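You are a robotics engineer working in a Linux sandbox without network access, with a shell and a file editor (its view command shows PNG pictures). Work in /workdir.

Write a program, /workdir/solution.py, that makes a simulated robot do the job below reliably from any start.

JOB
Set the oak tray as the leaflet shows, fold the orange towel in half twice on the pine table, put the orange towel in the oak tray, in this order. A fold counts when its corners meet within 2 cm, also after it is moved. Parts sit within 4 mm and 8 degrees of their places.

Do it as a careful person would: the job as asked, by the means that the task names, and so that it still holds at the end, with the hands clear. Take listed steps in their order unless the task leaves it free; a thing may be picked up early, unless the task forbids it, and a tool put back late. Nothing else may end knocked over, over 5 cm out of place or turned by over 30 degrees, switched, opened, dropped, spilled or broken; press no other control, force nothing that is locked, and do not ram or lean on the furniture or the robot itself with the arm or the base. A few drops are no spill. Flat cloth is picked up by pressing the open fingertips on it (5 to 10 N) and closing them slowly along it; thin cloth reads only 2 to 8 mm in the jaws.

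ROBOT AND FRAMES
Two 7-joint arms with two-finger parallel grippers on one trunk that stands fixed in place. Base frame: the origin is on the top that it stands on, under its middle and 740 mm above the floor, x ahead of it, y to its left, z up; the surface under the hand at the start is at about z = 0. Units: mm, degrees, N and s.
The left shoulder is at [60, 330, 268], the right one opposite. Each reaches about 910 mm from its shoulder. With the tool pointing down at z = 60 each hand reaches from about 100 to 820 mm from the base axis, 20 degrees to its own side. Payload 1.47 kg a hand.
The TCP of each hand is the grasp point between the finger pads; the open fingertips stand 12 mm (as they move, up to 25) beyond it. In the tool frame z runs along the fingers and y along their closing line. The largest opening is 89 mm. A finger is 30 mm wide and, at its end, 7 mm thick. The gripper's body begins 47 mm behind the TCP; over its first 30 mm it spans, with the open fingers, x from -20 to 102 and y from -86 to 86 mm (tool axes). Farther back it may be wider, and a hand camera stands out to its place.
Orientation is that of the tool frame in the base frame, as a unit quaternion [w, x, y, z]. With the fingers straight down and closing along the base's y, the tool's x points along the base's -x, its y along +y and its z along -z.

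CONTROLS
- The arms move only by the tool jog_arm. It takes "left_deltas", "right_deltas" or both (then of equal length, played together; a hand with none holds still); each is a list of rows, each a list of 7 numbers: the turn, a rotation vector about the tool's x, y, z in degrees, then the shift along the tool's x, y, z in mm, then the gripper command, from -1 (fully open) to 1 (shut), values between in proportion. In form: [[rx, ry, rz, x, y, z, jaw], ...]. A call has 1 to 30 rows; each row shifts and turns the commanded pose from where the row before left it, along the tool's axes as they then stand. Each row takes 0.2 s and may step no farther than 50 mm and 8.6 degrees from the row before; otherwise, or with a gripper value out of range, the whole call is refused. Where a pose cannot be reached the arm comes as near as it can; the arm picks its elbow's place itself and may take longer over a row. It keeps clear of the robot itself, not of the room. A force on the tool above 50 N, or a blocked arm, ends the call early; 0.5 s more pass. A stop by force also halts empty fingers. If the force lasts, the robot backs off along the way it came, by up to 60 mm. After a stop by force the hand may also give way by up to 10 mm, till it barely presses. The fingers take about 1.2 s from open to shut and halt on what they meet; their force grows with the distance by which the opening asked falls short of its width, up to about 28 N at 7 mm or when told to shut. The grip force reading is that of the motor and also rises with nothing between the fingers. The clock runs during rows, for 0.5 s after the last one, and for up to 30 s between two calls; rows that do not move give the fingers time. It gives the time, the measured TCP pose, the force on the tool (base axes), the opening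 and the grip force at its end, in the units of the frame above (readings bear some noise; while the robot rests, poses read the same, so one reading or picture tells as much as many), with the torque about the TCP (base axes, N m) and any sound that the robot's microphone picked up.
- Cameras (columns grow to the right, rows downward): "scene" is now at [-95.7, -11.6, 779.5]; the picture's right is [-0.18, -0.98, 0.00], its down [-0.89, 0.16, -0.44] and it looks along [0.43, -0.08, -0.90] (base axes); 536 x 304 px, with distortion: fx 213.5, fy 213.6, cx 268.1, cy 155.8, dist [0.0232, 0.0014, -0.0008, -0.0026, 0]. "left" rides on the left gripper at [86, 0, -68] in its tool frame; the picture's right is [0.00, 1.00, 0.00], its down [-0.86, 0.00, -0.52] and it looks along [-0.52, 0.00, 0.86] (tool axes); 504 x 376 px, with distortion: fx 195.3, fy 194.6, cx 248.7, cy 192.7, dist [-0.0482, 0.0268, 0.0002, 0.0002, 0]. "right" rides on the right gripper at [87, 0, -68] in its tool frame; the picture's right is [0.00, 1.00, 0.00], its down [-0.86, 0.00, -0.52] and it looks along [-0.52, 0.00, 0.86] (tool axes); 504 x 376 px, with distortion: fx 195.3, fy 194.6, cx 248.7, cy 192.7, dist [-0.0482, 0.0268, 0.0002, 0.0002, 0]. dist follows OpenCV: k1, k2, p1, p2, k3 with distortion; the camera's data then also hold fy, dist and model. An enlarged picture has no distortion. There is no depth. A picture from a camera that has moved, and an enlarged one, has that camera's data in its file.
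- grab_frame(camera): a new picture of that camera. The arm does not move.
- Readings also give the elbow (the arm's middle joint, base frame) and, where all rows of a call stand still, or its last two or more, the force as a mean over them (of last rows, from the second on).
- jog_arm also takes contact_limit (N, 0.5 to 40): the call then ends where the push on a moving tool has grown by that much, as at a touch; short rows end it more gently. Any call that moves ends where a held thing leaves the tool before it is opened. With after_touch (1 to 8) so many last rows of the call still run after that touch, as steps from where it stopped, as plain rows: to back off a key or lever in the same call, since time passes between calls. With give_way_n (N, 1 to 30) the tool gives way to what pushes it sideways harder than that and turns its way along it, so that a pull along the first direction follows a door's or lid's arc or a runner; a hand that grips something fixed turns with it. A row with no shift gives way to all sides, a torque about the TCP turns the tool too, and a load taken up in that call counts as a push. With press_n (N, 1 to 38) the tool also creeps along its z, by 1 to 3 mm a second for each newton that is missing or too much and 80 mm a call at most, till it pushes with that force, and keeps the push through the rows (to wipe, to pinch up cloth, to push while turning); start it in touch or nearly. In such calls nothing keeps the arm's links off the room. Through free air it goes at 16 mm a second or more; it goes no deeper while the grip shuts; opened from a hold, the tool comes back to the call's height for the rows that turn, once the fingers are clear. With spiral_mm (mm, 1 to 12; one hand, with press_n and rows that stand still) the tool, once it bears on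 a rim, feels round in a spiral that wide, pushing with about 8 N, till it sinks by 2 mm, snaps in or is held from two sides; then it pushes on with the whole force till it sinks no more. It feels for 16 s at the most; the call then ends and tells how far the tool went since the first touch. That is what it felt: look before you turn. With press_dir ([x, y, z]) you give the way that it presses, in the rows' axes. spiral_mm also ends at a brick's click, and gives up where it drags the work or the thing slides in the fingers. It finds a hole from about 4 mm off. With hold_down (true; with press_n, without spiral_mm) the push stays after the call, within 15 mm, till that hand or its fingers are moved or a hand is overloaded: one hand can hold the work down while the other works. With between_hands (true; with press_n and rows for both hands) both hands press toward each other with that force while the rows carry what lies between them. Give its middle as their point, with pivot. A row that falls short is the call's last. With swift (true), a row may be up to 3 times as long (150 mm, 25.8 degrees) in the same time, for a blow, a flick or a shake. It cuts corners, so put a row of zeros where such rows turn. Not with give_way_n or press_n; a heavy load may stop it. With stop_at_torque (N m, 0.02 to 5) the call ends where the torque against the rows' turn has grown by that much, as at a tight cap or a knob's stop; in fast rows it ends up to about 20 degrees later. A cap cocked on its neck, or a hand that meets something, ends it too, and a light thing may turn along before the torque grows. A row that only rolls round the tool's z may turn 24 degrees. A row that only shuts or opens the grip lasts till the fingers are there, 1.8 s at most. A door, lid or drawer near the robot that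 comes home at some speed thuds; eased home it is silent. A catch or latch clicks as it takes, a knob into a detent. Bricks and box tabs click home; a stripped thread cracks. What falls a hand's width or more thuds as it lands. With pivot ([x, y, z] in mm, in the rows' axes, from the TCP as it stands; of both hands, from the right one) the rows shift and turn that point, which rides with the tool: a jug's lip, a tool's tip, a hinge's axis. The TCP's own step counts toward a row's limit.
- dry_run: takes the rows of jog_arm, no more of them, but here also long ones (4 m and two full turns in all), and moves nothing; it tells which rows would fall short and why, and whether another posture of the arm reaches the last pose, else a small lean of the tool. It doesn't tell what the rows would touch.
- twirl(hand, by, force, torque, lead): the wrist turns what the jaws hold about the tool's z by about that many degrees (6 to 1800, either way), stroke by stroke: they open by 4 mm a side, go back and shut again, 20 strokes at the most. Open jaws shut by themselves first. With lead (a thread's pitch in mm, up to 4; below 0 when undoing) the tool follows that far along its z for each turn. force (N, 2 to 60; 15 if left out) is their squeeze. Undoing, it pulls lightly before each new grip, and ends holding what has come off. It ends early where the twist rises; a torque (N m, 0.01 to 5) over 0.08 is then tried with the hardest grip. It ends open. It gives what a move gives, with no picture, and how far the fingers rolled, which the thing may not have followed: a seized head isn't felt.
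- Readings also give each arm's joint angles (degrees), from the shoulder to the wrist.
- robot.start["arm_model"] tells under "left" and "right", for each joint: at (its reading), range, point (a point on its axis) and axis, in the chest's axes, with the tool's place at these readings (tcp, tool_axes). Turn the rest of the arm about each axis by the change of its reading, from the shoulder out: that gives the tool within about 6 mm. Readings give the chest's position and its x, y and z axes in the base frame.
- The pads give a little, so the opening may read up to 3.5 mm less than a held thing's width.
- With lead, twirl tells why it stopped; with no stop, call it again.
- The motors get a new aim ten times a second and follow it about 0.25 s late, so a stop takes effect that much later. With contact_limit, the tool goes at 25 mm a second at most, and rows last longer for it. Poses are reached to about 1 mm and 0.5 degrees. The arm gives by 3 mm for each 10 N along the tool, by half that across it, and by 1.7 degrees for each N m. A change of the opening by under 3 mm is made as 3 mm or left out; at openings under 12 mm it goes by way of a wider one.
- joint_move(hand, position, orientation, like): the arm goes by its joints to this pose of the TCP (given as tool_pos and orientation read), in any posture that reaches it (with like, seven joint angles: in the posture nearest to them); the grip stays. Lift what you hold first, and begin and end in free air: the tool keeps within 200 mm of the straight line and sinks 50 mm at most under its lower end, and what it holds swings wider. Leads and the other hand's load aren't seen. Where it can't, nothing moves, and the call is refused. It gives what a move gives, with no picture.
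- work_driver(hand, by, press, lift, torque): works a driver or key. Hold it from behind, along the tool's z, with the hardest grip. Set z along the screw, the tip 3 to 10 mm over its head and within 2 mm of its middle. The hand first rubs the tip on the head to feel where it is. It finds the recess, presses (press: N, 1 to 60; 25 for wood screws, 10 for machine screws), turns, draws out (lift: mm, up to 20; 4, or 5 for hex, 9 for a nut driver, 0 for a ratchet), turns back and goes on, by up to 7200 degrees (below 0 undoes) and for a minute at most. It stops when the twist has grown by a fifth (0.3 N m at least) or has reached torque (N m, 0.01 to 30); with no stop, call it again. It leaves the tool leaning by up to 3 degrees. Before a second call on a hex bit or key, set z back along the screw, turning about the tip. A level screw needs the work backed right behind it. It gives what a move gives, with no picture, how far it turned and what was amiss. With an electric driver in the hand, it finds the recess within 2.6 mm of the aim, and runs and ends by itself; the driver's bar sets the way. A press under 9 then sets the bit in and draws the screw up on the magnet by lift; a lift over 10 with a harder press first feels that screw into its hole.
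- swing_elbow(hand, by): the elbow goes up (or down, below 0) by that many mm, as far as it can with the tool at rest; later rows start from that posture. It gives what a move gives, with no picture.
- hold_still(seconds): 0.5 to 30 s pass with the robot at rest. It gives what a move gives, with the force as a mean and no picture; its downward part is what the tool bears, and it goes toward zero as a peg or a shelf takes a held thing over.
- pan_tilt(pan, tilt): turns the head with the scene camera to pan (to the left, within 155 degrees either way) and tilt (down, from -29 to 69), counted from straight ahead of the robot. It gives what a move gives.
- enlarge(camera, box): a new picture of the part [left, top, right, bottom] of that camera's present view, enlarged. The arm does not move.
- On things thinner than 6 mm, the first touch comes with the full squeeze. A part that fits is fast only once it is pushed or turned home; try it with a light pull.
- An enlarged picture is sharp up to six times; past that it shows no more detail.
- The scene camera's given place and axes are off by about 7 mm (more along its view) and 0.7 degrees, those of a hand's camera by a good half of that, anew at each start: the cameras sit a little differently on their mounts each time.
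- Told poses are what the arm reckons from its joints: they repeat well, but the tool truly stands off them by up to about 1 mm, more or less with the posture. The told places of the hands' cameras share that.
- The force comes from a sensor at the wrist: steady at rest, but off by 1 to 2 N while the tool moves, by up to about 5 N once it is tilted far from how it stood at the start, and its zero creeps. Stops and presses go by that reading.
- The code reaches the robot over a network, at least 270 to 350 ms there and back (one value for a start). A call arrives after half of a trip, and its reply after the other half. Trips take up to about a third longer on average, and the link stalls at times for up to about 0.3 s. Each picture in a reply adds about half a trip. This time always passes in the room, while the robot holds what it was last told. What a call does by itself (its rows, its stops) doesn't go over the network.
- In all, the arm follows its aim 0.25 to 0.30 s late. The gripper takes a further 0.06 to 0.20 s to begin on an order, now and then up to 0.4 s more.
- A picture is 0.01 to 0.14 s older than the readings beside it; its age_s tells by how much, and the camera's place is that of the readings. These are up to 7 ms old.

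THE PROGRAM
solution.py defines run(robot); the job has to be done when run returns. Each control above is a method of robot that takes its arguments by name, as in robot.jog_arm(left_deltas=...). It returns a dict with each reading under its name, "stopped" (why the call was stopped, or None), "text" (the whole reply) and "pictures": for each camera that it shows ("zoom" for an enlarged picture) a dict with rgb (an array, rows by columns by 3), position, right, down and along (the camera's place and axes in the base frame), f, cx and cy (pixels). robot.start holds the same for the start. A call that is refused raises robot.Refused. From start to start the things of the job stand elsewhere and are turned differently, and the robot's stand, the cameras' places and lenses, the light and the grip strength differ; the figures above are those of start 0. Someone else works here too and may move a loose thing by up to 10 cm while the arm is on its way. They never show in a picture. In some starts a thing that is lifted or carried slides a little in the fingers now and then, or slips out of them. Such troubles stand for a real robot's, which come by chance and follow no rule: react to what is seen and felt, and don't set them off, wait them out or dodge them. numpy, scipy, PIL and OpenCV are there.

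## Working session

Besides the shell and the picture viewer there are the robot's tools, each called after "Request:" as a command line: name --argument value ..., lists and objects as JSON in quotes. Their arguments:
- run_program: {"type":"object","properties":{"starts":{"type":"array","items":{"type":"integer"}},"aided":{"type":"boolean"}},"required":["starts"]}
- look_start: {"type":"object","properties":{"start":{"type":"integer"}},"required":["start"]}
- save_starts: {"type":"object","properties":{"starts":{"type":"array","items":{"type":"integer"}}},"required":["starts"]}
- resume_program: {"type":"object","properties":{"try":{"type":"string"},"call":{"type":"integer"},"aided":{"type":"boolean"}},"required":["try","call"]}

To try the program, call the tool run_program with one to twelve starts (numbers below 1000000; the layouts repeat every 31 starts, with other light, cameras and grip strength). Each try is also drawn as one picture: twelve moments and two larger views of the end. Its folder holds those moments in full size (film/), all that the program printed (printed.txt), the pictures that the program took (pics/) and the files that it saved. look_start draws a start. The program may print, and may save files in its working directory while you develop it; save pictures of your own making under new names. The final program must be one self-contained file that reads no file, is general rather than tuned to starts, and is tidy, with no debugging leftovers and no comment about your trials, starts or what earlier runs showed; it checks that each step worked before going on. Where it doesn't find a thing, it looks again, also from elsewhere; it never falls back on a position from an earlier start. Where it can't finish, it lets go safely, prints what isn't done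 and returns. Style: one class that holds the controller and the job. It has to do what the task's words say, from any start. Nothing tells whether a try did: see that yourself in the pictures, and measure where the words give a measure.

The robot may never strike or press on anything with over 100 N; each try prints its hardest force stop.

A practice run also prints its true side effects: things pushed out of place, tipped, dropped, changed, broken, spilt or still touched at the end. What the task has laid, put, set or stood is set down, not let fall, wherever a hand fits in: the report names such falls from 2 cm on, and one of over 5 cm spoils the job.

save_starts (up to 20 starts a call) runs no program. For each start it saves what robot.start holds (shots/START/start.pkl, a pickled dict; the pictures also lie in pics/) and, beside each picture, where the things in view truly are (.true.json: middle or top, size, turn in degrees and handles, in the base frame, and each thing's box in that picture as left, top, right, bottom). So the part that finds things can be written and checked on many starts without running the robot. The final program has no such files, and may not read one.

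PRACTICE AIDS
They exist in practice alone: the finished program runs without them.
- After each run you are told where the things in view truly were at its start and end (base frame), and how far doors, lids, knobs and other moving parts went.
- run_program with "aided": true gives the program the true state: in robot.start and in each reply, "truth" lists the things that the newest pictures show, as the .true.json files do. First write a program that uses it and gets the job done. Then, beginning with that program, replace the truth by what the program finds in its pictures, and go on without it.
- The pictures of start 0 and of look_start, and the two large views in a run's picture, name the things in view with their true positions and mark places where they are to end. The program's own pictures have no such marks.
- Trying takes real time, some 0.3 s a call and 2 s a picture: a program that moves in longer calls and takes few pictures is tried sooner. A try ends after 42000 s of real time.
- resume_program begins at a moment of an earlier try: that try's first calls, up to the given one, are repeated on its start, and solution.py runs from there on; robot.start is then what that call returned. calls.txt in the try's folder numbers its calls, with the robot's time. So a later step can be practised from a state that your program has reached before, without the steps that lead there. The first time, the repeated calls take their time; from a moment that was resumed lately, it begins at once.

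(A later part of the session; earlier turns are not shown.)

```bash
cd /workdir; cat src/2_cloth.py src/6_towel.py
```

```text
def cloth_patch(redness, share):
    """The largest patch that is redder than wood, cut off at a share of its own redness: its mask and its border."""
    level, mask, border = 0.52, np.zeros(redness.shape, bool), np.zeros((1, 2), np.int32)
    for _ in range(2):
        loops = cv2.findContours(cv2.morphologyEx(np.uint8(redness > level), cv2.MORPH_OPEN, np.ones((3, 3))),
                                 cv2.RETR_EXTERNAL, cv2.CHAIN_APPROX_NONE)[0]
        if loops:
            border = max(loops, key=cv2.contourArea)[:, 0]
            mask = cv2.fillPoly(np.zeros(redness.shape, np.uint8), [border], 1) > 0
            level = share * np.median(redness[mask])
    return mask, border


class Outline:
    """The border of the towel on a level, where all views that show a spot agree on its colour."""
    SPOTS = np.stack(np.meshgrid(np.arange(250, 800, 1.5), np.arange(-560, 660, 1.5), 0.0, indexing="ij"), -1)[:, :, 0]

    def __init__(self, views, height, allowed, share=0.54):
        pixels = [view.project(self.SPOTS + height * UP) for view in views]
        seen = np.array([sample(view.clear, px) for view, px in zip(views, pixels)]) > 0
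        redness = np.where(seen, [sample(view.redness(), px) for view, px in zip(views, pixels)], 9).min(0)
        mask, border = cloth_patch(redness * (seen.any(0) & allowed), share)
        self.inside, self.area = self.SPOTS[::3, ::3][mask[::3, ::3]], 1.5 ** 2 * mask.sum()
        if self.area < 4000:
            raise Setback("the towel is not to be seen")
        loop = gaussian_filter1d(self.SPOTS[border[:, 1], border[:, 0]], 1.2, axis=0, mode="wrap")
        self.points = along_loop(loop, int(norm(np.roll(loop, 1, 0) - loop).sum() / 2) + 1)[0]
        self.middle = (self.points.min(0) + self.points.max(0)) / 2

    def tips(self):
        """The corners, sharpest first: each one's point, the direction into the cloth, and its angle."""
        back, ahead = (unit(np.roll(self.points, shift, 0) - self.points) for shift in (14, -14))
        angles = np.where(np.cross(ahead, back)[:, 2] > 0, angle_between(ahead, back), 180)
        sharp = np.flatnonzero((angles < 135) & (angles == minimum_filter1d(angles, 25, mode="wrap")))
        return [(self.points[i], bearing(ahead[i] + back[i]), angles[i]) for i in sharp[np.argsort(angles[sharp])]]

    def frame(self, along):
        """The pose and half sizes of the rectangle round the cloth, its x axis the long side nearest to `along`."""
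        middle, sides, angle = cv2.minAreaRect(np.float32(self.points[:, :2]))
        angle = along + wrap(angle + 90 * (sides[1] > sides[0]) - along, 180)
        return (at(middle, 0), rot(UP * angle)), np.array([max(sides), min(sides)]) / 2

    def corner(self, along, *signs):
        """The tip nearest to that corner of the frame whose x and y have these signs."""
        pose, half = self.frame(along)
        corner = placed(pose, at(half * signs, 0))
        return min(self.tips(), key=lambda tip: norm(tip[0] - corner), default=(corner, 0, 180))

    def section(self, pose, low, high):
        """Where the two sides of the cloth cross the y axis of a pose, on average over a stretch of its x axis."""
        x, y, _ = within(pose, self.points).T
        sides = [y[(x > low) & (x < high) & (y * side > 0)] for side in (-1, 1)]
        return np.array([np.median(side) if len(side) else 0 for side in sides])


def far_edge(views):
    """The x at which all views show the table's top to end."""
    spots = np.stack(np.meshgrid(np.arange(600, 900), np.arange(-450, 400, 10), 0.0, indexing="ij"), -1)[:, :, 0]
    steps, seen = 0, 20
    for view in views:
        near, far = (view.project(spots + side * AHEAD) for side in (-2.5, 2.5))
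        step, clear = norm(sample(view.lab, near) - sample(view.lab, far)), sample(view.clear, near) & sample(view.clear, far)
        steps, seen = steps + (clear * step / (step + 15)).sum(1), seen + clear.sum(1)
    return spots[(steps / seen).argmax(), 0, 0] + 2


def hanging_patch(view):
    """The pixels of the cloth that hangs into a view from above, with its paler rims."""
    redness = view.redness() * view.clear
    labels = cv2.connectedComponents(np.uint8(redness > 0.38))[1]
    return np.argwhere(np.isin(labels, labels[3][minimum_filter1d(redness[3], 5) > 0.5]))[:, ::-1]


def lowest_corner(views):
    """The lowest point of a hanging cloth, where the lines of sight to it meet; None if a view doesn't show it."""
    eyes, crossers = [], []
    for view in views:
        pixels = hanging_patch(view)
        if len(pixels) < 150:
            return None
        rays = view.sight(pixels) @ view.pose[1].T
        slopes = rays[:, 2] / np.maximum(rays @ unit(at(view.pose[1][:, 2], 0)), 0.05)
        ray = unit(rays[slopes < slopes.min() + 0.008].mean(0))
        eyes.append(view.pose[0])
        crossers.append(np.eye(3) - np.outer(ray, ray))
    return np.linalg.lstsq(np.concatenate(crossers), np.concatenate([c @ e for c, e in zip(crossers, eyes)]))[0]

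    # ------------------------------------------------------------ handling the towel

    def lane(self):
        """The y from which the table is free for the towel, to the left of the tray."""
        return placed(self.where["tray"], SHAPES["tray"].points)[:, 1].max() + 62

    def look_down(self, hand, middle, z):
        """Two views of a spot, from opposite sides and from as nearly above it as the arm gets."""
        out = bearing(at(middle, 0) - SHOULDER[hand]) / 2
        headings = sorted((out - 80, out + 80), key=lambda heading: abs(heading - self.here(hand)[3]))
        self.rise(hand, 150)
        self.opening[hand] = FULL_OPEN
        for over in np.linspace(at(middle, z), [530, -330 * SIDE[hand], 300], 7):
            path = [(over + 0.1 * z * toward(heading), attitude(heading)) for heading in headings]
            if self.plan(hand, path)[0] > 2:
                break
        self.ready(hand, path)
        views = [self.look(hand)]
        self.move(hand, path[1])
        return views + [self.look(hand)]

    def see_towel(self):
        """The outline of the towel on the table, seen from above its middle."""
        self.park("right")
        lane = self.lane()
        for middle in ((565, lane + 195, 0), (520, lane + 80, 0), (520, lane + 380, 0)):
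            with contextlib.suppress(Setback):
                for _ in range(2):
                    over = np.clip(middle, [430, lane + 60, 0], [620, 450, 0])
                    outline = Outline(self.look_down("left", over, 300), 4, self.bare_table())
                    self.cloth, middle = outline.inside, outline.middle
                    if norm(middle - over) < 110:
                        break
                return outline
        raise Setback("the towel is not to be found")

    def pinch(self, spots, width, then):
        """Presses the open fingertips on the cloth at each hand's point and heading, gathers it and lifts a little."""
        poses = {}
        for hand, (point, heading) in spots.items():
            self.rise(hand, 100)
            self.opening[hand] = width
            leaning = [spot(point, attitude(heading, lean, heading), 0) for lean in (0, 12, -12, 24, -24)]
            paths = [[raised(pose, 90), pose, raised(pose, 90), *then[hand]] for pose in leaning]
            path = max(paths, key=lambda path: min(self.plan(hand, path)[0], 6))
            self.ready(hand, path)
            poses[hand] = path[1]
        self.follow({hand: [raised(pose, spots[hand][0][2] + 5)] for hand, pose in poses.items()}, step=30)
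        rows = [[0] * 6 + [jaw] for jaw in [self.jaw(hand)] * 5 + np.linspace(self.jaw(hand), 1, 7).tolist()]
        self.call("jog_arm", **{hand + "_deltas": rows for hand in spots}, press_n=6)
        self.grip(spots, 0)
        self.follow({hand: [raised(pose, 25)] for hand, pose in poses.items()}, step=15)
        if min(map(self.width, spots)) < 1:
            raise Setback("the jaws did not get the towel")

    def sweep(self, hand, y, heading, stops):
        """A path of the fingertips by x, height and lean; the right hand, which reaches across, leans more."""
        share, lean_to = (1, 33) if hand == "right" else (0.75, 0)
        return [spot([x, y], attitude(heading * SIDE[hand], share * lean, lean_to), z) for x, z, lean in stops]

    def over_edge(self, hand, y, heading, drop, end):
        """The way out over the table's far edge with a hanging cloth, down, and back, which draws it out flat."""
        stops = (-90, drop + 50, 45), (34, drop + 30, 54), (36, 50, 54), (-50, 22, 45)
        return self.sweep(hand, y, heading, [(self.edge + x, z, lean) for x, z, lean in stops] + [(end, 10, 22)])

    def pull_taut(self, pose):
        """Moves the left hand toward a pose till the cloth between the hands is taut. Gives its fingertips' y."""
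        self.move("left", pose, contact_limit=3.5)
        return placed(self.pose("left"), 25 * UP)[1]

    def leave(self, hands, width):
        """Lets go of a cloth that was drawn toward the robot, and backs away from it."""
        self.grip(hands, width)
        paths = {}
        for hand in hands:
            position, axes = self.pose(hand)
            outward = -6 * SIDE[hand] * (len(hands) - 1)
            paths[hand] = [(position + shift, axes) for shift in ([-12, outward, 18], [20 * (position[0] < 500), 0, 130])]
        self.follow(paths)

    def put_towel_down(self):
        """Lays down what the hands hold of the towel, so that the held corners stand out, and lets go."""
        holding = [hand for hand in SIDE if self.opening[hand] == 0 and self.width(hand) > 1]
        for hand in SIDE:
            if hand not in holding and self.opening[hand] < FULL_OPEN:
                with contextlib.suppress(Setback):
                    self.leave([hand], max(self.opening[hand], 50))
                    self.opening[hand] = FULL_OPEN
                    self.park(hand)
        if not holding:
            return
        tips = {hand: placed(self.pose(hand), 25 * UP) for hand in holding}
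        height = max(300, *(tip[2] for tip in tips.values()))
        lanes = {"right": self.lane() + 70, "left": max(self.lane() + 200, 250)}
        if len(holding) == 2:
            lanes = {"right": self.lane(), "left": self.lane() + min(norm(tips["left"] - tips["right"]), 420)}
        for end in (450, 500, 550) if any(tip[2] > 60 or tip[0] > self.edge - 70 for tip in tips.values()) else ():
            stops = (620, height, 42), (end + 70, 112, 32), (end, 12, 25)
            paths = {hand: self.sweep(hand, lanes[hand], 70, stops) for hand in holding}
            with contextlib.suppress(Setback):
                for hand, path in paths.items():
                    self.ready(hand, [raised(self.pose(hand), 30), *path], sway=60)
                self.follow(paths, step=30)
                break
        with contextlib.suppress(Setback):
            self.leave(holding, 50)

    # ------------------------------------------------------------ spreading the towel

    def best_tip(self, outline):
        """The corner to lift by: a sharp one toward the near right that lies free and has not been missed before."""
        def drawback(tip):
            point, _, angle = tip
            cramped = min(SHAPES[name].distance(self.where[name], at(point, 4)) for name in ("tray", "board")) < 25
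            misses = sum(norm(point - missed) < 30 for missed in self.missed)
            return abs(angle - 70) + 0.5 * point @ toward(30) + 150 * (misses + cramped + 2 * (point[0] > self.edge - 25))

        return min(outline.tips() or [(outline.middle, 0, 0)], key=drawback)

    def see_tail(self, near):
        """The lowest corner of the hanging towel, if the right hand sees it from the side."""
        views = []
        for aside in (70, -35):
            position = at(near + aside * SIDEWAYS[:, 1] - 150 * SIDEWAYS[:, 2], max(near[2], 150))
            self.move("right", (position, SIDEWAYS))
            views.append(self.look("right"))
            for name in ("tray", "board", "pink"):
                views[-1].hide(placed(self.where[name], SHAPES[name].points))
        return lowest_corner(views)

    def catch_tail(self, top, heading):
        """Brings the hanging towel's lowest corner before the right hand, which takes it. Gives the hands' distance."""
        near = at(top - [15, 50, 0], 150)
        self.opening["right"] = FULL_OPEN
        self.ready("right", [(at(near - 150 * SIDEWAYS[:, 2], 190), SIDEWAYS), (near, SIDEWAYS), self.diagonal(0, False)["right"][0]])
        for attempt in range(14):
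            tail, held = self.see_tail(near), placed(self.pose("left"), 20 * UP)
            tail = at(held, 260) if tail is None else tail
            if norm((tail - held)[:2]) > 140 or tail[2] < 90:
                continue
            sink = min(tail[2] - 160, top[2] - 370) * (tail[2] > 205)
            side = wrap(bearing(tail - held) + 75)
            turn = np.clip(heading + np.clip(side, -25, 25) - side, -185, 10) - heading
            turn *= abs(turn) > 25 and norm((tail - held)[:2]) > 30 and attempt < 8
            if sink > 10 or turn:
                top, heading = top - sink * UP, heading + turn
                self.move("left", (top, attitude(heading, 35, -20)), step=25)
                self.call("hold_still", seconds=1)
                tail = at(held, -sink) + rot(UP * turn) @ (tail - at(held, 0))
            elif norm(tail - near) < 10 + 2 * attempt:
                catch = tail + 6 * UP - 14 * SIDEWAYS[:, 2]
                self.move("right", (catch - 70 * SIDEWAYS[:, 2], SIDEWAYS), (catch, SIDEWAYS), step=25)
                self.grip(["right"], 0)
                if self.width("right") > 1:
                    return norm(held - tail)
                self.grip(["right"], FULL_OPEN)
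                self.move("right", (catch - 100 * SIDEWAYS[:, 2], SIDEWAYS))
            near = tail
        raise Setback("the jaws did not get the hanging corner")

    def diagonal(self, span, backward):
        """The way to lay the towel down by its diagonal: slantwise, so that the other corners trail behind."""
        stops = (440, 320, 33), (420, 240, 33), (450, 188, 33), (620, 112, 38), (700, 25, 42)
        if backward:
            stops = (560, 320, 38), (680, 240, 45), (650, 188, 42), (520, 112, 30), (445, 25, 22)
        return {hand: self.sweep(hand, min(self.lane(), 0) + 0.95 * apart, 70, stops[:1])
                + self.sweep(hand, self.lane() + apart, 70, stops[1:]) for hand, apart in (("left", span), ("right", 0))}

    def take_diagonal(self, outline):
        """Lifts the towel by a corner and catches the opposite one, which hangs lowest. Gives their distance."""
        heading = -105
        top = np.array([535, max(self.lane() + 60, 40), 610]), attitude(heading, 35, -20)
        point, inward, _ = self.best_tip(outline)
        self.missed.append(point)
        self.pinch({"left": (point + 3 * len(self.missed) * toward(inward), inward)}, 46,
                   {"left": [top, *self.diagonal(450, False)["left"]]})
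        self.missed.clear()
        self.move("left", raised(self.pose("left"), 190), top, step=40)
        return self.catch_tail(top[0], heading)

    def lay_diagonal(self, span, backward):
        """Lays the towel down, folded along its diagonal. The right hand keeps its corner."""
        paths = self.diagonal(span, backward)
        self.follow({hand: path[:1] for hand, path in paths.items()}, step=35)
        self.ready("right", paths["right"] + self.over_edge("right", self.lane(), 45, 280, 450), sway=50)
        self.ready("left", paths["left"], sway=50)
        self.follow({hand: path[1:] for hand, path in paths.items()}, step=25)
        self.move("left", raised(self.pose("left"), -15))
        self.grip(["left"], 50)
        position, axes = self.pose("left")
        self.move("left", (position + [0, 25, 30], axes), (position + [0, 25, 110], axes))

    def take_long_edge(self, span, backward):
        """The left hand takes the corner that shares a long edge with the right's, and both draw the towel out."""
        expected = np.array([650 if backward else 500, self.lane() + 0.67 * span, 0])
        outline = Outline(self.look_down("left", [np.clip(expected[0], 530, 600), expected[1]], 230), 4, self.bare_table())
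        tips = [tip for tip in outline.tips() if norm(tip[0] - expected) < 100 and tip[2] < 112]
        if not tips:
            self.leave(["right"], 50)
            raise Setback("the towel's next corner does not show")
        point, inward, _ = min(tips, key=lambda tip: norm(tip[0] - expected))
        self.draw_flat({"left": (point, inward)})

    def draw_flat(self, corners):
        """Takes up the corners, pulls the long edge between the hands taut and draws the towel out flat."""
        def way(hand, apart):
            return self.over_edge(hand, self.lane() + apart, 45, 280, 445)

        self.pinch(corners, 46, {"left": way("left", 390), "right": way("right", 0)})
        self.follow({hand: [raised(self.pose(hand), 70), way(hand, apart)[0]] for hand, apart in (("left", 330), ("right", 0))},
                    step=35)
        self.ready("right", way("right", 0), sway=60)
        apart = self.pull_taut(way("left", 425)[0]) - 8 - self.lane()
        if not -65 < apart - TOWEL[0] < 15:
            raise Setback("the hands do not hold the ends of a long edge")
        self.follow({"left": way("left", apart), "right": way("right", 0)}, step=25)
        self.leave(SIDE, 45)

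    def spread(self):
        """Gets the towel to lie open and flat, and gives its outline.

        It opens only if the flap with the next corner lies on top. Where it stays doubled, it is laid the other way.
        """
        drawn, backward = 0, False
        for _ in range(16):
            outline = self.see_towel()
            tips = [outline.corner(90, *signs) for signs in ((-1, 1), (1, 1), (1, -1), (-1, -1))]
            sides = [norm(tips[i][0] - tips[i - 3][0]) - TOWEL[i % 2] for i in range(4)]
            square, share = [62 < tip[2] < 116 for tip in tips], outline.area / np.prod(TOWEL)
            if share > 0.92 and all(square) and -28 < min(sides[0] + 12, *sides[1:]) <= max(sides) < 15:
                return outline
            try:
                if drawn < 2 and share > 0.75 and all(square[:2]) and -45 < sides[0] < 5:
                    drawn = 2
                    self.draw_flat({"right": tips[0][:2], "left": tips[1][:2]})
                    continue
                drawn, backward = 0, backward != (drawn == 1 and share < 0.65)
                span = self.take_diagonal(outline)
                if span < 395:
                    raise Setback("the hands do not hold opposite corners")
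                self.lay_diagonal(span, backward)
                self.take_long_edge(span, backward)
                drawn = 1
            except Setback as setback:
                print(f"Trying again: {setback}")
                self.put_towel_down()
        raise Setback("the towel does not lie flat")

    # ------------------------------------------------------------ folding the towel and putting it in the tray

    def fold_lengthwise(self, outline):
        """Lifts the flat towel by the middles of its short edges, so that it folds, and draws it onto the table.

        The first draw shows how far the corners trail; after the second they stand just over the table's far edge.
        """
        def way(hand, y, end=self.edge - 135):
            return self.over_edge(hand, y, 90, 130, end)

        middles = {hand: (outline.corner(90, -side, 1)[0] + outline.corner(90, -side, -1)[0]) / 2 for hand, side in SIDE.items()}
        along = bearing(middles["left"] - middles["right"])
        ends = {hand: outline.points[norm(outline.points - middles[hand]).argmin()] + 15 * side * toward(along)
                for hand, side in SIDE.items()}
        y = {"right": max(40, self.lane() - 34)}
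        y["left"] = y["right"] + norm(ends["left"] - ends["right"]) - 4
        self.pinch({hand: (ends[hand], along + 180 * (hand == "left")) for hand in SIDE}, 50, {hand: way(hand, y[hand]) for hand in SIDE})
        self.follow({hand: [raised(self.pose(hand), 70), way(hand, y[hand])[0]] for hand in SIDE}, step=25)
        y["left"] = self.pull_taut(way("left", y["left"] + 45)[0]) - 5
        self.follow({hand: way(hand, y[hand]) for hand in SIDE}, step=25)
        trail = {}
        for hand, side in SIDE.items():
            held = placed(self.pose(hand), 25 * UP)
            tips = [tip[0] - held for tip in Outline([self.look(hand)], 8, self.bare_table()).tips()]
            trail[hand] = min(tips, key=lambda tip: norm(tip - [135, -15 * side, 0]), default=[0])[0]
        if not all(105 < length < 138 for length in trail.values()):
            raise Setback("the corners of the first fold do not meet")
        self.follow({hand: way(hand, y[hand], self.edge + 27 - trail[hand]) for hand in SIDE}, step=25)
        self.leave(SIDE, 40)
        self.park("right")
        return Outline(self.look_down("left", [self.edge - 120, y["right"] + 180], 300), 8, self.bare_table())

    def corner_way(self, hand, corner, out=0):
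        """The way to corners that overhang the table, on which one finger comes under them from the side."""
        side = SIDE[hand]
        axes = outstretched(16, 42 * side)
        origin = np.array([self.edge + 20 + out, corner[1], 0]) - 25 * axes[:, 2]
        gap = SHAPES["tray"].distance(self.where["tray"], placed((origin + 36 * side * LEFT, axes), hand_cloud(84))).min()
        stops = (-70, -30, 138), (0, 0, 63), (0, 25, -6), (0, 44, -6)
        return [(origin + [x + max(0, 2 - gap), side * y, z], axes) for x, y, z in stops]

    def take_corners(self, hand, corner, layers, then):
        """Takes a stack of overhanging corners by its faces, so that they stay together."""
        self.opening[hand] = 84
        self.ready(hand, self.corner_way(hand, corner) + then, least=-3)
        for out in (0, 4, 8):
            _, over, *under = self.corner_way(hand, corner, out)
            self.move(hand, over)
            if not self.move(hand, *under, contact_limit=6):
                break
        self.grip_on_the_way(hand, 40, [0, -8 * SIDE[hand], 29])
        position, axes = self.pose(hand)
        self.move(hand, (position - 8 * AHEAD, axes), step=6)
        self.grip([hand], 0)
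        if self.width(hand) < 1.9 * layers:
            raise Setback("the jaws did not get all the corners")

    def fold_across(self, strip):
        """Turns the strip's left corners over onto its right ones, like a page.

        They go low at first, so that the whole end tips over, and then in a taut arc, so that it doesn't drag.
        """
        start, goal = (strip.corner(90, side, -1)[0] for side in (1, -1))
        turn = [spot([self.edge + x, goal[1] + share * (start[1] - goal[1]) + y], outstretched(*angles), z)
                for x, share, y, z, *angles in self.PAGE_TURN]
        self.take_corners("left", start, 2, turn)
        self.move("left", *turn[:-2], step=20)
        self.grip_on_the_way("left", 36, [0, -12, 0])
        self.move("left", *turn[-2:], step=15)
        packet = Outline(self.look_down("left", [self.edge - 120, goal[1] + 115], 220), 12, self.bare_table())
        self.cloth = packet.inside
        return packet

    def bay_ways(self):
        """The ways to lay the hanging towel into the tray's bay, toward either end of it, that keep clear of the parts."""
        tray = self.where["tray"]
        stops = (215, 305), (230, 235), (165, 185), (70, 108), (20, 51), (0, 23)
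        for lean, along in itertools.product((28, 20, 12), bearing(tray[1][:, 0]) + np.array([180, 0])):
            end = placed(tray, BAY_MIDDLE) + rot(UP * along) @ [52, -68, 0]
            way = [spot(end - back * toward(along - 63), carrying(along, lean if z < 120 else 28), z) for back, z in stops]
            if self.clearance(np.concatenate([placed(pose, hand_cloud(30)) for pose in way[-2:]])) > 4:
                yield way

    def lay_in_tray(self, packet):
        """Carries the folded towel by all four corners and lays it in the tray's bay."""
        corner = packet.corner(90, -1, -1)[0]
        lift = [spot([self.edge + x, corner[1] + y], carrying(0, lean), z)
                for x, y, z, lean in ((-10, 42, 75, 35), (-70, 75, 185, 25), (-140, 100, 305, 20))]
        self.park("left")
        self.take_corners("right", corner, 4, lift)
        self.move("right", *lift, step=25)
        self.cloth = np.zeros((0, 3))
        way = max(self.bay_ways(), key=lambda way: min(self.plan("right", way, 60)[0], 4), default=None)
        if way is None:
            raise Setback("there is no room in the tray")
        self.ready("right", way, sway=60, least=-10)
        self.move("right", *way[1:], step=20)
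        self.grip(["right"], 30)
        position, axes = self.pose("right")
        self.move("right", *[(position - back * axes[:, 2] + z * UP, axes) for back, z in ((32, 0), (45, 120))], step=15)

    def see_bay(self):
        """The outline of what lies of the towel in and on the tray."""
        self.park("left")
        views = self.look_down("right", placed(self.where["tray"], BAY_MIDDLE), 200)
        return Outline(views, 22, SHAPES["tray"].distance(self.where["tray"], Outline.SPOTS + 4 * UP) < 40, 0.72)

    def out_of_tray(self):
        """Brings the towel back from the tray to the table."""
        middle = placed(self.where["tray"], BAY_MIDDLE)
        heading = wrap(bearing(self.where["tray"][1][:, 0]) - 45, 180) + 45
        path = [spot(middle, attitude(heading), 290), self.sweep("right", self.lane() + 60, 80, [(560, 290, 25)])[0]]
        self.pinch({"right": (at(middle, 21), heading)}, 70, {"right": path})
        self.move("right", *path, step=25)
        self.put_towel_down()
```

```bash
cd /workdir; cat src/5_tray.py; cat dev/trace.py dev/m_t.py dev/m_tray.py dev/ed.py
```

```text
    # ------------------------------------------------------------ setting the tray

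    def seat(self, name):
        """The pose in which a part is to end."""
        if name in self.HOLDER:
            holder = self.where[self.HOLDER[name]]
            return holder[0] + self.SEAT_HEIGHT[name] * UP, rot(UP * bearing(holder[1][:, 0]))
        height = TRAY_FLOOR + SHAPES[name].rest_height(np.eye(3))
        return compose(self.where["tray"], (at(WELLS[name], height), np.eye(3)))

    def seated(self, name):
        off, turn = compose(inverse(self.seat(name)), self.where[name])
        aligned = SHAPES[name].round or abs(wrap(bearing(turn[:, 0]), 180)) < 6
        centred = norm(off[:2]) < (3 if name == "soap" else 5)
        down = abs(off[2]) < (4 if name in ("crock", "cork", "dish") else 10)
        return centred and aligned and down and angle_between(turn[:, 2], UP) < 7

    def holds(self, name, pitches):
        """Ways to take a part: the tool's pose in the part's frame, and the part's width between the fingers."""
        shape, axes = SHAPES[name], self.where[name][1]
        level = bearing(axes[2]) if shape.round else 0
        for yaw, pitch in itertools.product(range(0, 360, 15 if shape.round else 90), pitches):
            tool = attitude(level + yaw) @ rot(LEFT * pitch)
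            width = np.ptp(shape.points @ tool[:, 1])
            if width < 65 and abs(axes[2] @ tool[:, 1]) < (0.45 if axes[2, 2] > 0.7 else 0.2):
                yield (self.GRIP_HEIGHT[name] * UP - (tip_length(width) - 6) * tool[:, 2], tool), width

    def route(self, grasp, target):
        """Over a part, down to it, up over everything, across and down."""
        return [(at(grasp[0] - 50 * grasp[1][:, 2], 160), grasp[1]), (grasp[0] - 50 * grasp[1][:, 2], grasp[1]), grasp,
                (at(grasp[0], 150), grasp[1]), (at(target[0], 150), target[1]), target]

    def choose(self, name, hands, pitches, goals):
        """The hand, hold and goal with the most room for the fingers and the arm at both ends."""
        options = []
        for hold, width in self.holds(name, pitches):
            grasp = compose(self.where[name], hold)
            gap = min(self.clearance(placed(grasp, hand_cloud(w)), [name]) for w in (width, width + 16))
            options.append((min(gap, 10) - abs(wrap(split(grasp[1])[0] - 20)) / 90, gap, hold, width, grasp))
        trials = []
        for merit, gap, hold, width, grasp in sorted(options, key=lambda option: -option[0])[:8]:
            ranked, cloud = [], hand_cloud(width + 12)
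            for goal in goals:
                target = compose(goal, hold)
                end_gap = self.clearance(placed(target, cloud), [name, self.HOLDER.get(name)])
                turn = norm(rotvec(target[1] @ grasp[1].T))
                ranked.append((merit + min(end_gap, 10) - turn / 120, min(gap, end_gap), hold, width, grasp, goal))
            trials += sorted(ranked, key=lambda trial: -trial[0])[:8]
        best = None
        for _, gap, hold, width, grasp, goal in sorted(trials, key=lambda trial: -trial[0]):
            for hand in hands:
                if best is None or min(3 * gap, 8) > best[0]:
                    room = min(self.plan(hand, self.route(grasp, compose(goal, hold)))[0], 3 * gap, 8)
                    if best is None or room > best[0]:
                        best = room, hand, hold, width, goal
        if best is None or best[0] < -6:
            raise Setback(f"there is no room to take the {name}")
        return best[1:]

    def fetch(self, name, hand, hold, width, goal):
        """Takes a part and brings it over its goal, no higher than the things in its way call for."""
        route = self.route(compose(self.where[name], hold), compose(goal, hold))
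        self.park(other(hand))
        self.opening[hand] = width + 16
        self.ready(hand, route)
        for stage, care in zip(route[1:3], ({}, {"contact_limit": 5})):
            if not self.still_there(hand, name):
                raise Setback(f"the {name} has moved")
            if self.move(hand, stage, **care):
                raise Setback(f"the fingers met something on the way to the {name}")
        self.grip([hand], 0)
        if abs(self.width(hand) + 0.5 - width) > 5:
            raise Setback(f"the jaws did not get the {name}")
        self.held = name, hand, hold
        cloud = np.r_[hand_cloud(width), within(hold, SHAPES[name].points)]
        for height in range(int(max(route[2][0][2], route[5][0][2])) + 30, 200, 10):
            way = [(at(position, height), axes) for position, axes in route[3:5]]
            poses = tracks({hand: coordinates(hand, way[0])}, {hand: way[1:]}, 15, 8)[hand]
            if self.clearance(np.concatenate([placed(pose, cloud) for pose in poses]), [name]) > 30:
                break
        self.move(hand, *way, step=30)

    def let_go(self, hand, extra=12):
        self.held = None
        self.grip([hand], self.width(hand) + extra)
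        self.rise(hand, 160)
        self.opening[hand] = FULL_OPEN

    def free_spots(self, name):
        """Spots on the table that the right hand can reach, the clearest first."""
        spots = [p for p in box(range(420, 640, 20), range(-200, 240, 20), [5]) if norm((p - SHOULDER["right"])[:2]) < 660]
        spots.sort(key=lambda p: norm(p - [440, np.clip(self.where[name][0][1], 0, 160), 0]))
        return sorted(spots, key=lambda p: -min(self.clearance(p + ring(0, 25), [name], table=False), 20))

    def set_down(self, spot):
        """Lowers the held part onto the table, turned as it is."""
        name, hand, hold = self.held
        axes = self.where[name][1]
        target = compose((at(spot, SHAPES[name].rest_height(axes)), axes), hold)
        if norm((self.pose(hand)[0] - target[0])[:2]) > 20:
            self.rise(hand, 150)
            self.ready(hand, [(at(target[0], 150), target[1]), target])
        self.move(hand, raised(target, 25), step=30)
        self.move(hand, raised(target, -6), contact_limit=3, step=3)
        self.let_go(hand, 20)

    def stand_up(self, name):
        """Stands a part upright on a free spot of the table, where the right hand can take it."""
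        height = SHAPES[name].rest_height(np.eye(3))
        goals = [(at(spot, height), axes) for spot in self.free_spots(name)[:12:2] for axes in turned(45)]
        pitches = (0,) if self.where[name][1][2, 2] > 0.7 else (-65, -45, -35, 35, 45, 65)
        hand, hold, width, goal = self.choose(name, ("right", "left"), pitches, goals)
        self.fetch(name, hand, hold, width, goal)
        self.set_down(goal[0])

    def insert(self, name):
        """Takes an upright part and lowers it into its place, trying spots round about while it lands on a rim."""
        goals = [compose(self.seat(name), (np.zeros(3), axes)) for axes in turned(30 if SHAPES[name].round else 180)]
        hand, hold, width, goal = self.choose(name, ["right"], [0], goals)
        over_seat = compose(inverse(self.seat(name)), compose(goal, hold))
        self.fetch(name, hand, hold, width, goal)
        if not self.still_there(hand, self.HOLDER.get(name, "tray")):
            self.inspect_tray()
        target = compose(self.seat(name), over_seat)
        self.move(hand, (at(target[0], self.pose(hand)[0][2]), target[1]), raised(target, 32), step=25)
        for radius, angle in [(0, 0), *itertools.product((3, 6), range(0, 360, 60))]:
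            aim = target[0] + radius * toward(angle + 10 * radius), target[1]
            if radius:
                lifted = raised(self.pose(hand), 15)
                self.move(hand, lifted, (at(aim[0], lifted[0][2]), aim[1]), step=8)
            self.move(hand, raised(aim, -3), contact_limit=3, step=2.5)
            if self.pose(hand)[0][2] - target[0][2] > 4:
                self.press(hand, 8)
            if name in self.HOLDER or self.pose(hand)[0][2] - target[0][2] < 9.5:
                self.let_go(hand)
                self.where[name] = compose(aim, inverse(hold))
                return
        raise Setback(f"the {name} does not go in")

    def press_cork(self, hand):
        """Pushes the cork home with the shut fingertips, no harder than it takes."""
        position = self.where["cork"][0]
        home = spot(position, attitude(20), self.seat("crock")[0][2] + self.SEAT_HEIGHT["cork"] + 10.5)
        self.opening[hand] = 8
        self.ready(hand, [raised(home, 70), home])
        self.move(hand, raised(home, 16), step=25)
        self.move(hand, raised(home, -3), contact_limit=3, step=2.5)
        for force in (12, 24, 36):
            self.press(hand, force)
            if self.pose(hand)[0][2] < home[0][2] + 1:
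                break
        self.rise(hand, 150)
        self.opening[hand] = FULL_OPEN

    def level_camera(self):
        """The tray lies on the table, so the height at which it is seen is an error of the right camera's mount."""
        views = self.inspect("tray")
        seen = np.array([placed(fit_wells(view, self.where["tray"], WELLS.values(), True), at(WELLS["teal"], 0))
                         for view in views])
        errors = seen - at(seen.mean(0), 0)
        self.mount["right"][:3] -= np.mean([error @ view.told[1] for error, view in zip(errors, views)], 0)

    def inspect_tray(self):
        """Measures the tray, finely by its empty wells. The parts set in it go along if it has been moved."""
        before = self.where["tray"]
        views = self.inspect("tray")
        level = at(self.where["tray"][0], 0), self.where["tray"][1]
        wells = [well for name, well in WELLS.items() if name not in self.set]
        first, second = (fit_wells(view, level, wells, False) if wells else level for view in views)
        self.where["tray"] = (first[0] + second[0]) / 2, rot(rotvec(second[1] @ first[1].T) / 2) @ first[1]
        if norm(self.where["tray"][0] - before[0]) > 8:
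            for name in self.set:
                self.where[name] = compose(self.where["tray"], compose(inverse(before), self.where[name]))
        return views

    def check_tray(self):
        """Whether all parts show in their places; those that don't are to be set anew."""
        views = self.inspect_tray()
        for view in views:
            view.clear[:] = 1
        for name in set(self.set) - set(self.HOLDER.values()):
            points = placed(self.where[name], 0.9 * SHAPES[name].points)
            if colour_vote(SHAPES[name].colour, views, points[None]).mean() < 0.1:
                self.set.remove(name)
        return len(self.set) == len(PARTS)

    def make_room(self, name):
        """Measures the loose parts near a part anew, and moves one away that is close beside it."""
        gaps = {near: norm(self.where[near][0] - self.where[name][0]) for near in PARTS if near not in (name, *self.set)}
        for near in sorted(gaps, key=gaps.get)[:3]:
            if gaps[near] < 160:
                self.inspect(near)
            if norm(self.where[near][0] - self.where[name][0]) < 60:
                return self.stand_up(near)

    def set_part(self, name):
        setbacks = pressed = 0
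        for attempt in range(14):
            try:
                if setbacks >= 2:
                    setbacks = 0
                    self.make_room(name)
                if name in WELLS and attempt == 0:
                    self.inspect_tray()
                self.inspect(name)
                if name in WELLS and attempt and not self.seated(name):
                    self.inspect_tray()
                off, turn = compose(inverse(self.seat(name)), self.where[name])
                in_mouth = name == "cork" and norm(off[:2]) < 5 and turn[2, 2] > 0.97
                if in_mouth and not (pressed and self.seated(name)):
                    pressed += 1
                    self.press_cork("right")
                elif self.seated(name):
                    return self.set.append(name)
                elif turn[2, 2] < 0.7 or norm((self.where[name][0] - SHOULDER["right"])[:2]) > 690:
                    self.stand_up(name)
                else:
                    self.insert(name)
            except Setback as setback:
                print(f"Trying again: {setback}")
                setbacks += 1
                self.free_hands()
        raise Setback(f"the {name} is not in its place")

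    def free_hands(self):
        for free in self.free_spots(self.held[0])[:40:5] if self.held else ():
            with contextlib.suppress(Setback):
                if self.held:
                    self.set_down(free)
        for hand in SIDE:
            if self.opening[hand] < FULL_OPEN:
                self.let_go(hand, 12 * (self.opening[hand] == 0))

    def set_tray(self):
        self.level_camera()
        for _ in range(3):
            for name in PARTS:
                if name not in self.set:
                    self.set_part(name)
            if self.check_tray():
                return
        raise Setback("the parts do not stay in their places")


# ---- dev-only tracing
import json, time, pickle, os, traceback
_N={'yellow':'yellow miniature','pink':'pink miniature','teal':'teal miniature','crock':'stoneware crock','cork':'wide cork','dish':'china dish','soap':'olive soap tablet','tray':'oak tray','board':'toiletries board','leaflet':'oak tray leaflet'}
_S={'job':None,'truth':{},'n':0,'depth':0}
def _f(a):
    if isinstance(a,tuple) and len(a)==2 and getattr(a[1],'shape',0)==(3,3): return f"({_f(a[0])} y{bearing(a[1][:,0]):.0f} t{angle_between(a[1][:,2],UP):.0f})"
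    if isinstance(a,np.ndarray): return '['+','.join(_f(x) for x in a)+']' if a.size<13 else '..'
    if isinstance(a,(list,tuple)): return '['+','.join(_f(x) for x in a)+']' if len(a)<8 else '..'
    if isinstance(a,dict): return '{'+','.join(f'{k}:{_f(x)}' for k,x in a.items())+'}'
    if isinstance(a,(float,np.floating)): return ('%.2f'%a if abs(a)<1 else '%.1f'%a if abs(a)<30 else '%.0f'%a).replace('0.','.',int(abs(a)<1))
    return str(a) if isinstance(a,(str,int,bool,np.bool_,np.integer,type(None))) else '_'
def say(*a):
    with open('say.txt','a') as f: print(f"#{_S['n']}",*([f"{(time.time()-_S['t0'])/60:.0f}min"] if a[0] in ('RESULT','FLAT','CLEARED') else []),*map(_f,a),file=f)
def _err(name,pose):
    t=_S['truth'].get(_N[name])
    return t and ('err',(pose[0]-t['centre'])[:2+(name in PARTS)].round(1),'' if SHAPES[name].round else wrap(bearing(pose[1][:,0])-t['yaw'],90),t['tilt'])
def towel(tag=''):
    t=_S['truth'].get('orange towel')
    if t: k=np.array(t['own_corners']); say('TOWEL',tag,k.astype(int),t['lies_open'],'top',int(t['top_z']),'d',[int(norm(k[i]-k[j])) for i,j in ((0,1),(1,2),(2,3),(3,0),(0,2),(1,3))]); return k
_call=Job.call
def _logged(self,name,**kw):
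    _S['job']=self
    if time.time()-_S.setdefault('t0',time.time())>60*_S.get('cap',1e3): raise RuntimeError('dev stop')
    try: r=_call(self,name,**kw)
    except self.robot.Refused as e: _S['n']+=1; say('REFUSED',name,str(e)[:200]); raise
    _S['n']+=1
    _S['truth'].update({t['name']:t for t in r.get('truth',[]) if 'top' not in t})
    with open('log.jsonl','a') as f: f.write(json.dumps({'call':name,'n':_S['n'],'camera':kw.get('camera'),'mount':self.mount,**{k:v for k,v in r.items() if k not in ('pictures','text')}},default=lambda a:a.tolist())+'\n')
    pickle.dump((_S['n'],dict({k:v for k,v in self.__dict__.items() if k not in ('robot','last','arms','lens')},cloth=np.int16(self.cloth[::3]),sheet=np.float32(self.arms['left'].leaflet))),open('states.pkl','ab'))
    extra=[l[:130] for l in r['text'].split('\n') if not l.startswith(('time_s','left_','right_','chest','head pan','taken','hardest','stops so')) and 'joints allow' not in l and 'times; it' not in l and 'as much as was asked' not in l]
    if extra: say('TEXT',name,extra)
    if 'contact_limit' in kw and r['stopped'] or 'press_n' in kw: h='left' if 'left_deltas' in kw else 'right'; say('touch',h[0],str(r[h+'_tool_pos']),r[h+'_force'])
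    return r
Job.call=_logged
def _wrap(owner,name,after):
    fn=owner[name] if isinstance(owner,dict) else getattr(owner,name,None)
    if fn is None: return
    def w(*a,**k):
        _S['depth']+=isinstance(owner,dict)
        try: r=fn(*a,**k)
        finally: _S['depth']-=isinstance(owner,dict)
        if not _S['depth']: after(r,*a)
        return r
    owner.__setitem__(name,w) if isinstance(owner,dict) else setattr(owner,name,w)
_name=lambda sh:[k for k,v in SHAPES.items() if v is sh][0]
def _draw(tag,sh,views,pose):
    v=views[-1]; im=v.rgb[:,:,::-1].copy(); im[v.clear==0]=im[v.clear==0]//4*3+np.uint8([60,0,0])
    for q in v.project(sh.outline(pose,v.pose[0],120)[0]): cv2.circle(im,tuple(int(x) for x in q*16),20,(0,0,255),-1,cv2.LINE_AA,4)
    cv2.imwrite(f"o{_S['n']:03d}_{tag}_{_name(sh)}.jpg",im)
for _k in ('search','locate'): _wrap(globals(),_k,lambda r,n,v,*a:(say('search' if len(v)>1 else 'refine',n,r[0],r[1],*(_err(n,r[1]) or ())),_draw('search',SHAPES[n],v,r[1])))
_wrap(globals(),'refine',lambda r,sh,v,p,*a:(say('refine',_name(sh),r[0],r[1][0]-p[0],angle_between(r[1][1][:,2],p[1][:,2]),*(_err(_name(sh),r[1]) or ())),_draw('refine',sh,v,r[1])))
_wrap(globals(),'colour_vote',lambda r,c,v,p:len(p)==1 and r.mean()<.2 and say('vote',r.mean(),p.mean(1)[0]))
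_wrap(globals(),'calibrate',lambda r,v:say('calib',r))
_wrap(Job,'choose',lambda r,s,n,*a:say('choose',n,r[0],compose(s.where[n],r[1]),r[2],compose(r[3],r[1])))
_wrap(Job,'grip',lambda r,s,hs,w:w==0 and say('grip',*[(h[0],s.width(h),s.last[h+'_gripper_force']) for h in hs]))
_wrap(Job,'seated',lambda r,s,n:say('seated',n,r,compose(inverse(s.seat(n)),s.where[n])))
_wrap(Job,'inspect_tray',lambda r,s:say('tray',s.where['tray'],*(_err('tray',s.where['tray']) or ())))
_ready=Job.ready
def _r(self,hand,path,sway=150,**k):
    room,p=self.plan(hand,path,sway)
    if room<6: say('TIGHT',hand,room,path[0])
    _ready(self,hand,path,sway,**k)
Job.ready=_r
_init=Setback.__init__
def _sb(self,m):
    say('SETBACK',m[:110]); _init(self,m); _S[m]=_S.get(m,0)+1
    if _S[m]>_S.get('max',2): raise RuntimeError('dev stop')
Setback.__init__=_sb
def save(j,tag): pickle.dump({k:v for k,v in j.__dict__.items() if k in ('mount','where','opening')},open(f"state_{tag}.pkl",'wb')); say('SAVED',tag)
def guarded(main):
    def run(robot):
        try: main(robot)
        except Setback: pass
        except Exception: say('CRASH '+traceback.format_exc()[-500:] if 'dev stop' not in traceback.format_exc()[-12:] else 'DEV STOP')
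    return run
def boot(robot):
    import base64,zlib
    robot.start['pictures']={h:robot.grab_frame(camera=h)['pictures'][h] for h in SIDE}; _S['n']+=2
    for h in SIDE: open('log.jsonl','a').write(json.dumps({'call':'grab_frame','n':1+(h=='right'),'camera':h,**{k:v for k,v in robot.start.items() if k.startswith(('left_','right_'))}})+'\n')
    j=Job(robot); j.look('scene')
    if _STATE:
        st=pickle.loads(zlib.decompress(base64.b64decode(_STATE)))
        for a in j.arms.values(): a.leaflet=st['sheet']
        j.__dict__.update(st)
    else:
        for n,full in _N.items():
            t=_S['truth'].get(full)
            if t: j.where[n]=(np.array(t['centre'])*[1,1,n in PARTS],rot(UP*(t['yaw']-90*(n in('board','leaflet')))))
    return j
def _corners():
    t=_S['truth'].get('orange towel'); return np.array(t['own_corners']) if t else np.zeros((4,3))
_oi=Outline.__init__
def _o(self,views,height,*a,**k):
    _oi(self,views,height,*a,**k); K=_corners(); lo=np.r_[self.points.min(0)[:2]-25]; hi=self.points.max(0)[:2]+25
    G=np.stack(np.meshgrid(np.arange(hi[0],lo[0],-1.),np.arange(hi[1],lo[1],-1.),float(height),indexing='ij'),-1)[:,:,0]
    im=sample(views[-1].rgb,views[-1].project(G))[:,:,::-1].copy(); P=lambda p:np.int32((hi-p[...,:2])[...,::-1])
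    cv2.polylines(im,[P(self.points)],True,(255,0,0),1)
    for i,c in enumerate(K): cv2.circle(im,tuple(P(c).tolist()),2,(0,160,0),-1); cv2.putText(im,str(i),tuple((P(c)+[3,-3]).tolist()),0,.4,(0,120,0),1)
    for p,d,an in self.tips(): cv2.line(im,tuple(P(p).tolist()),tuple(P(p+15*toward(d)).tolist()),(255,255,255),1)
    cv2.imwrite(f"c{_S['n']:03d}.jpg",im); f,h=self.frame(90)
    say('outline',int(self.area/100),2*h,float(np.median(sample(views[-1].redness(),views[-1].project(self.inside[None]+height*UP)))),f[0][:2],bearing(f[1][:,0]),'tips',[(int(an),int(norm(K[:,:2]-p[:2]).argmin()),(K[norm(K[:,:2]-p[:2]).argmin()]-p)[:2]@rot(UP*d)[:2,:2]) for p,d,an in self.tips()[:4]]); towel()
Outline.__init__=_o
def _tl(r,views):
    K=_corners(); ims=[]; low=K[K[:,2].argmin()]
    say('tail',r,'true',low)
    for v in views:
        im=v.rgb[:,:,::-1].copy(); p=hanging_patch(v); im[p[:,1],p[:,0],0]=160
        if r is not None: cv2.circle(im,tuple(np.int32(np.clip(v.project(r),-9,999)).tolist()),3,(0,255,0),1)
        ims.append(im)
    cv2.imwrite(f"t{_S['n']:03d}.jpg",np.hstack(ims))
_wrap(globals(),'lowest_corner',_tl)
_wrap(Job,'take_diagonal',lambda r,s,*a:towel('caught %d'%r))
def clear_table(j):
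    j.survey(); j.level_camera(); T=_S['truth']
    for n in PARTS[:4]:
        if j.where[n][0][0]>372 and j.where[n][0][1]>j.lane()-50: j.set_part(n)
    j.park('right')
_S['max']=8; _S['cap']=70
def fine(j,tag,*more):
    k=_corners()[_S['order']]
    if tag=='fold1': say('RESULT',tag,(k[1]-k[0])[:2].round(),(k[3]-k[2])[:2].round(),'over',k[:,0].round()-740,*more)
    else: d=max(norm((a-b)[:2]) for a in k for b in k); say('RESULT',tag,int(d),(k-k[0])[1:,:2].round().astype(int),*more); return d
def _after_grip(r,j,hs,w):
    if _S.get('tag') and w==0: j.look(list(hs)[0])
    if _S.get('tag')=='3' and w==0: fine(j,'gripped',j.width('right'))
_wrap(Job,'grip',_after_grip)
_mv=Job.move
def _m(j,h,*p,**k):
    r=_mv(j,h,*p,**k)
    if _S.get('tag') and 'contact_limit' in k: j.look(h)
    return r
Job.move=_m
@guarded
def run(robot):
    j = Job(robot); clear_table(j); say('CLEARED',j.edge,j.lane())
    for cycle in range(5):
        try:
            o=j.spread(); k=_corners(); far=np.argsort(k[:,0])[2:].tolist(); _S['order']=sorted(range(4),key=lambda i:(k[i,1]>k[:,1].mean(),i in far)); say('FLAT')
            o=j.fold_lengthwise(o); f,(l,b)=o.frame(90); fine(j,'fold1',np.ptp(o.section(f,-l,-.6*l)),np.ptp(o.section(f,.6*l,l)))
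            _S['tag']='2'; o=j.fold_across(o); _S['tag']=''
            if fine(j,'fold2',2*o.frame(90)[1])>32: continue
            _S['tag']='3'; j.lay_in_tray(o); _S['tag']=''; o=j.see_bay()
            fine(j,'end',2*o.frame(90)[1],within(j.where['tray'],_S['truth']['orange towel']['corners'])[:,:2].astype(int)-BAY_MIDDLE[:2])
            j.out_of_tray(); j.cloth=np.array([[570,j.lane()+100,0]])
        except Setback:
            _S['tag']=''; j.put_towel_down()
@guarded
def run(robot):
    j = Job(robot); j.survey(); j.set_tray(); j.park('right'); j.park('left'); j.look('scene'); save(j,'tray')
def sub(f,a,b):
    s=open(f).read(); assert s.count(a)==1,(f,a,s.count(a)); open(f,'w').write(s.replace(a,b))
import re
def method(f,name,new):
    s=open(f).read(); m=re.search(r'^( *)def '+name+r'\(.*?(?=^\1def |^\1# ---|^class |^# ---|\Z)',s,re.S|re.M); assert m,name
    tail=re.search(r'\n*$',m[0])[0]
    open(f,'w').write(s[:m.start()]+(new.strip('\n')+tail if new else '')+s[m.end():])
```

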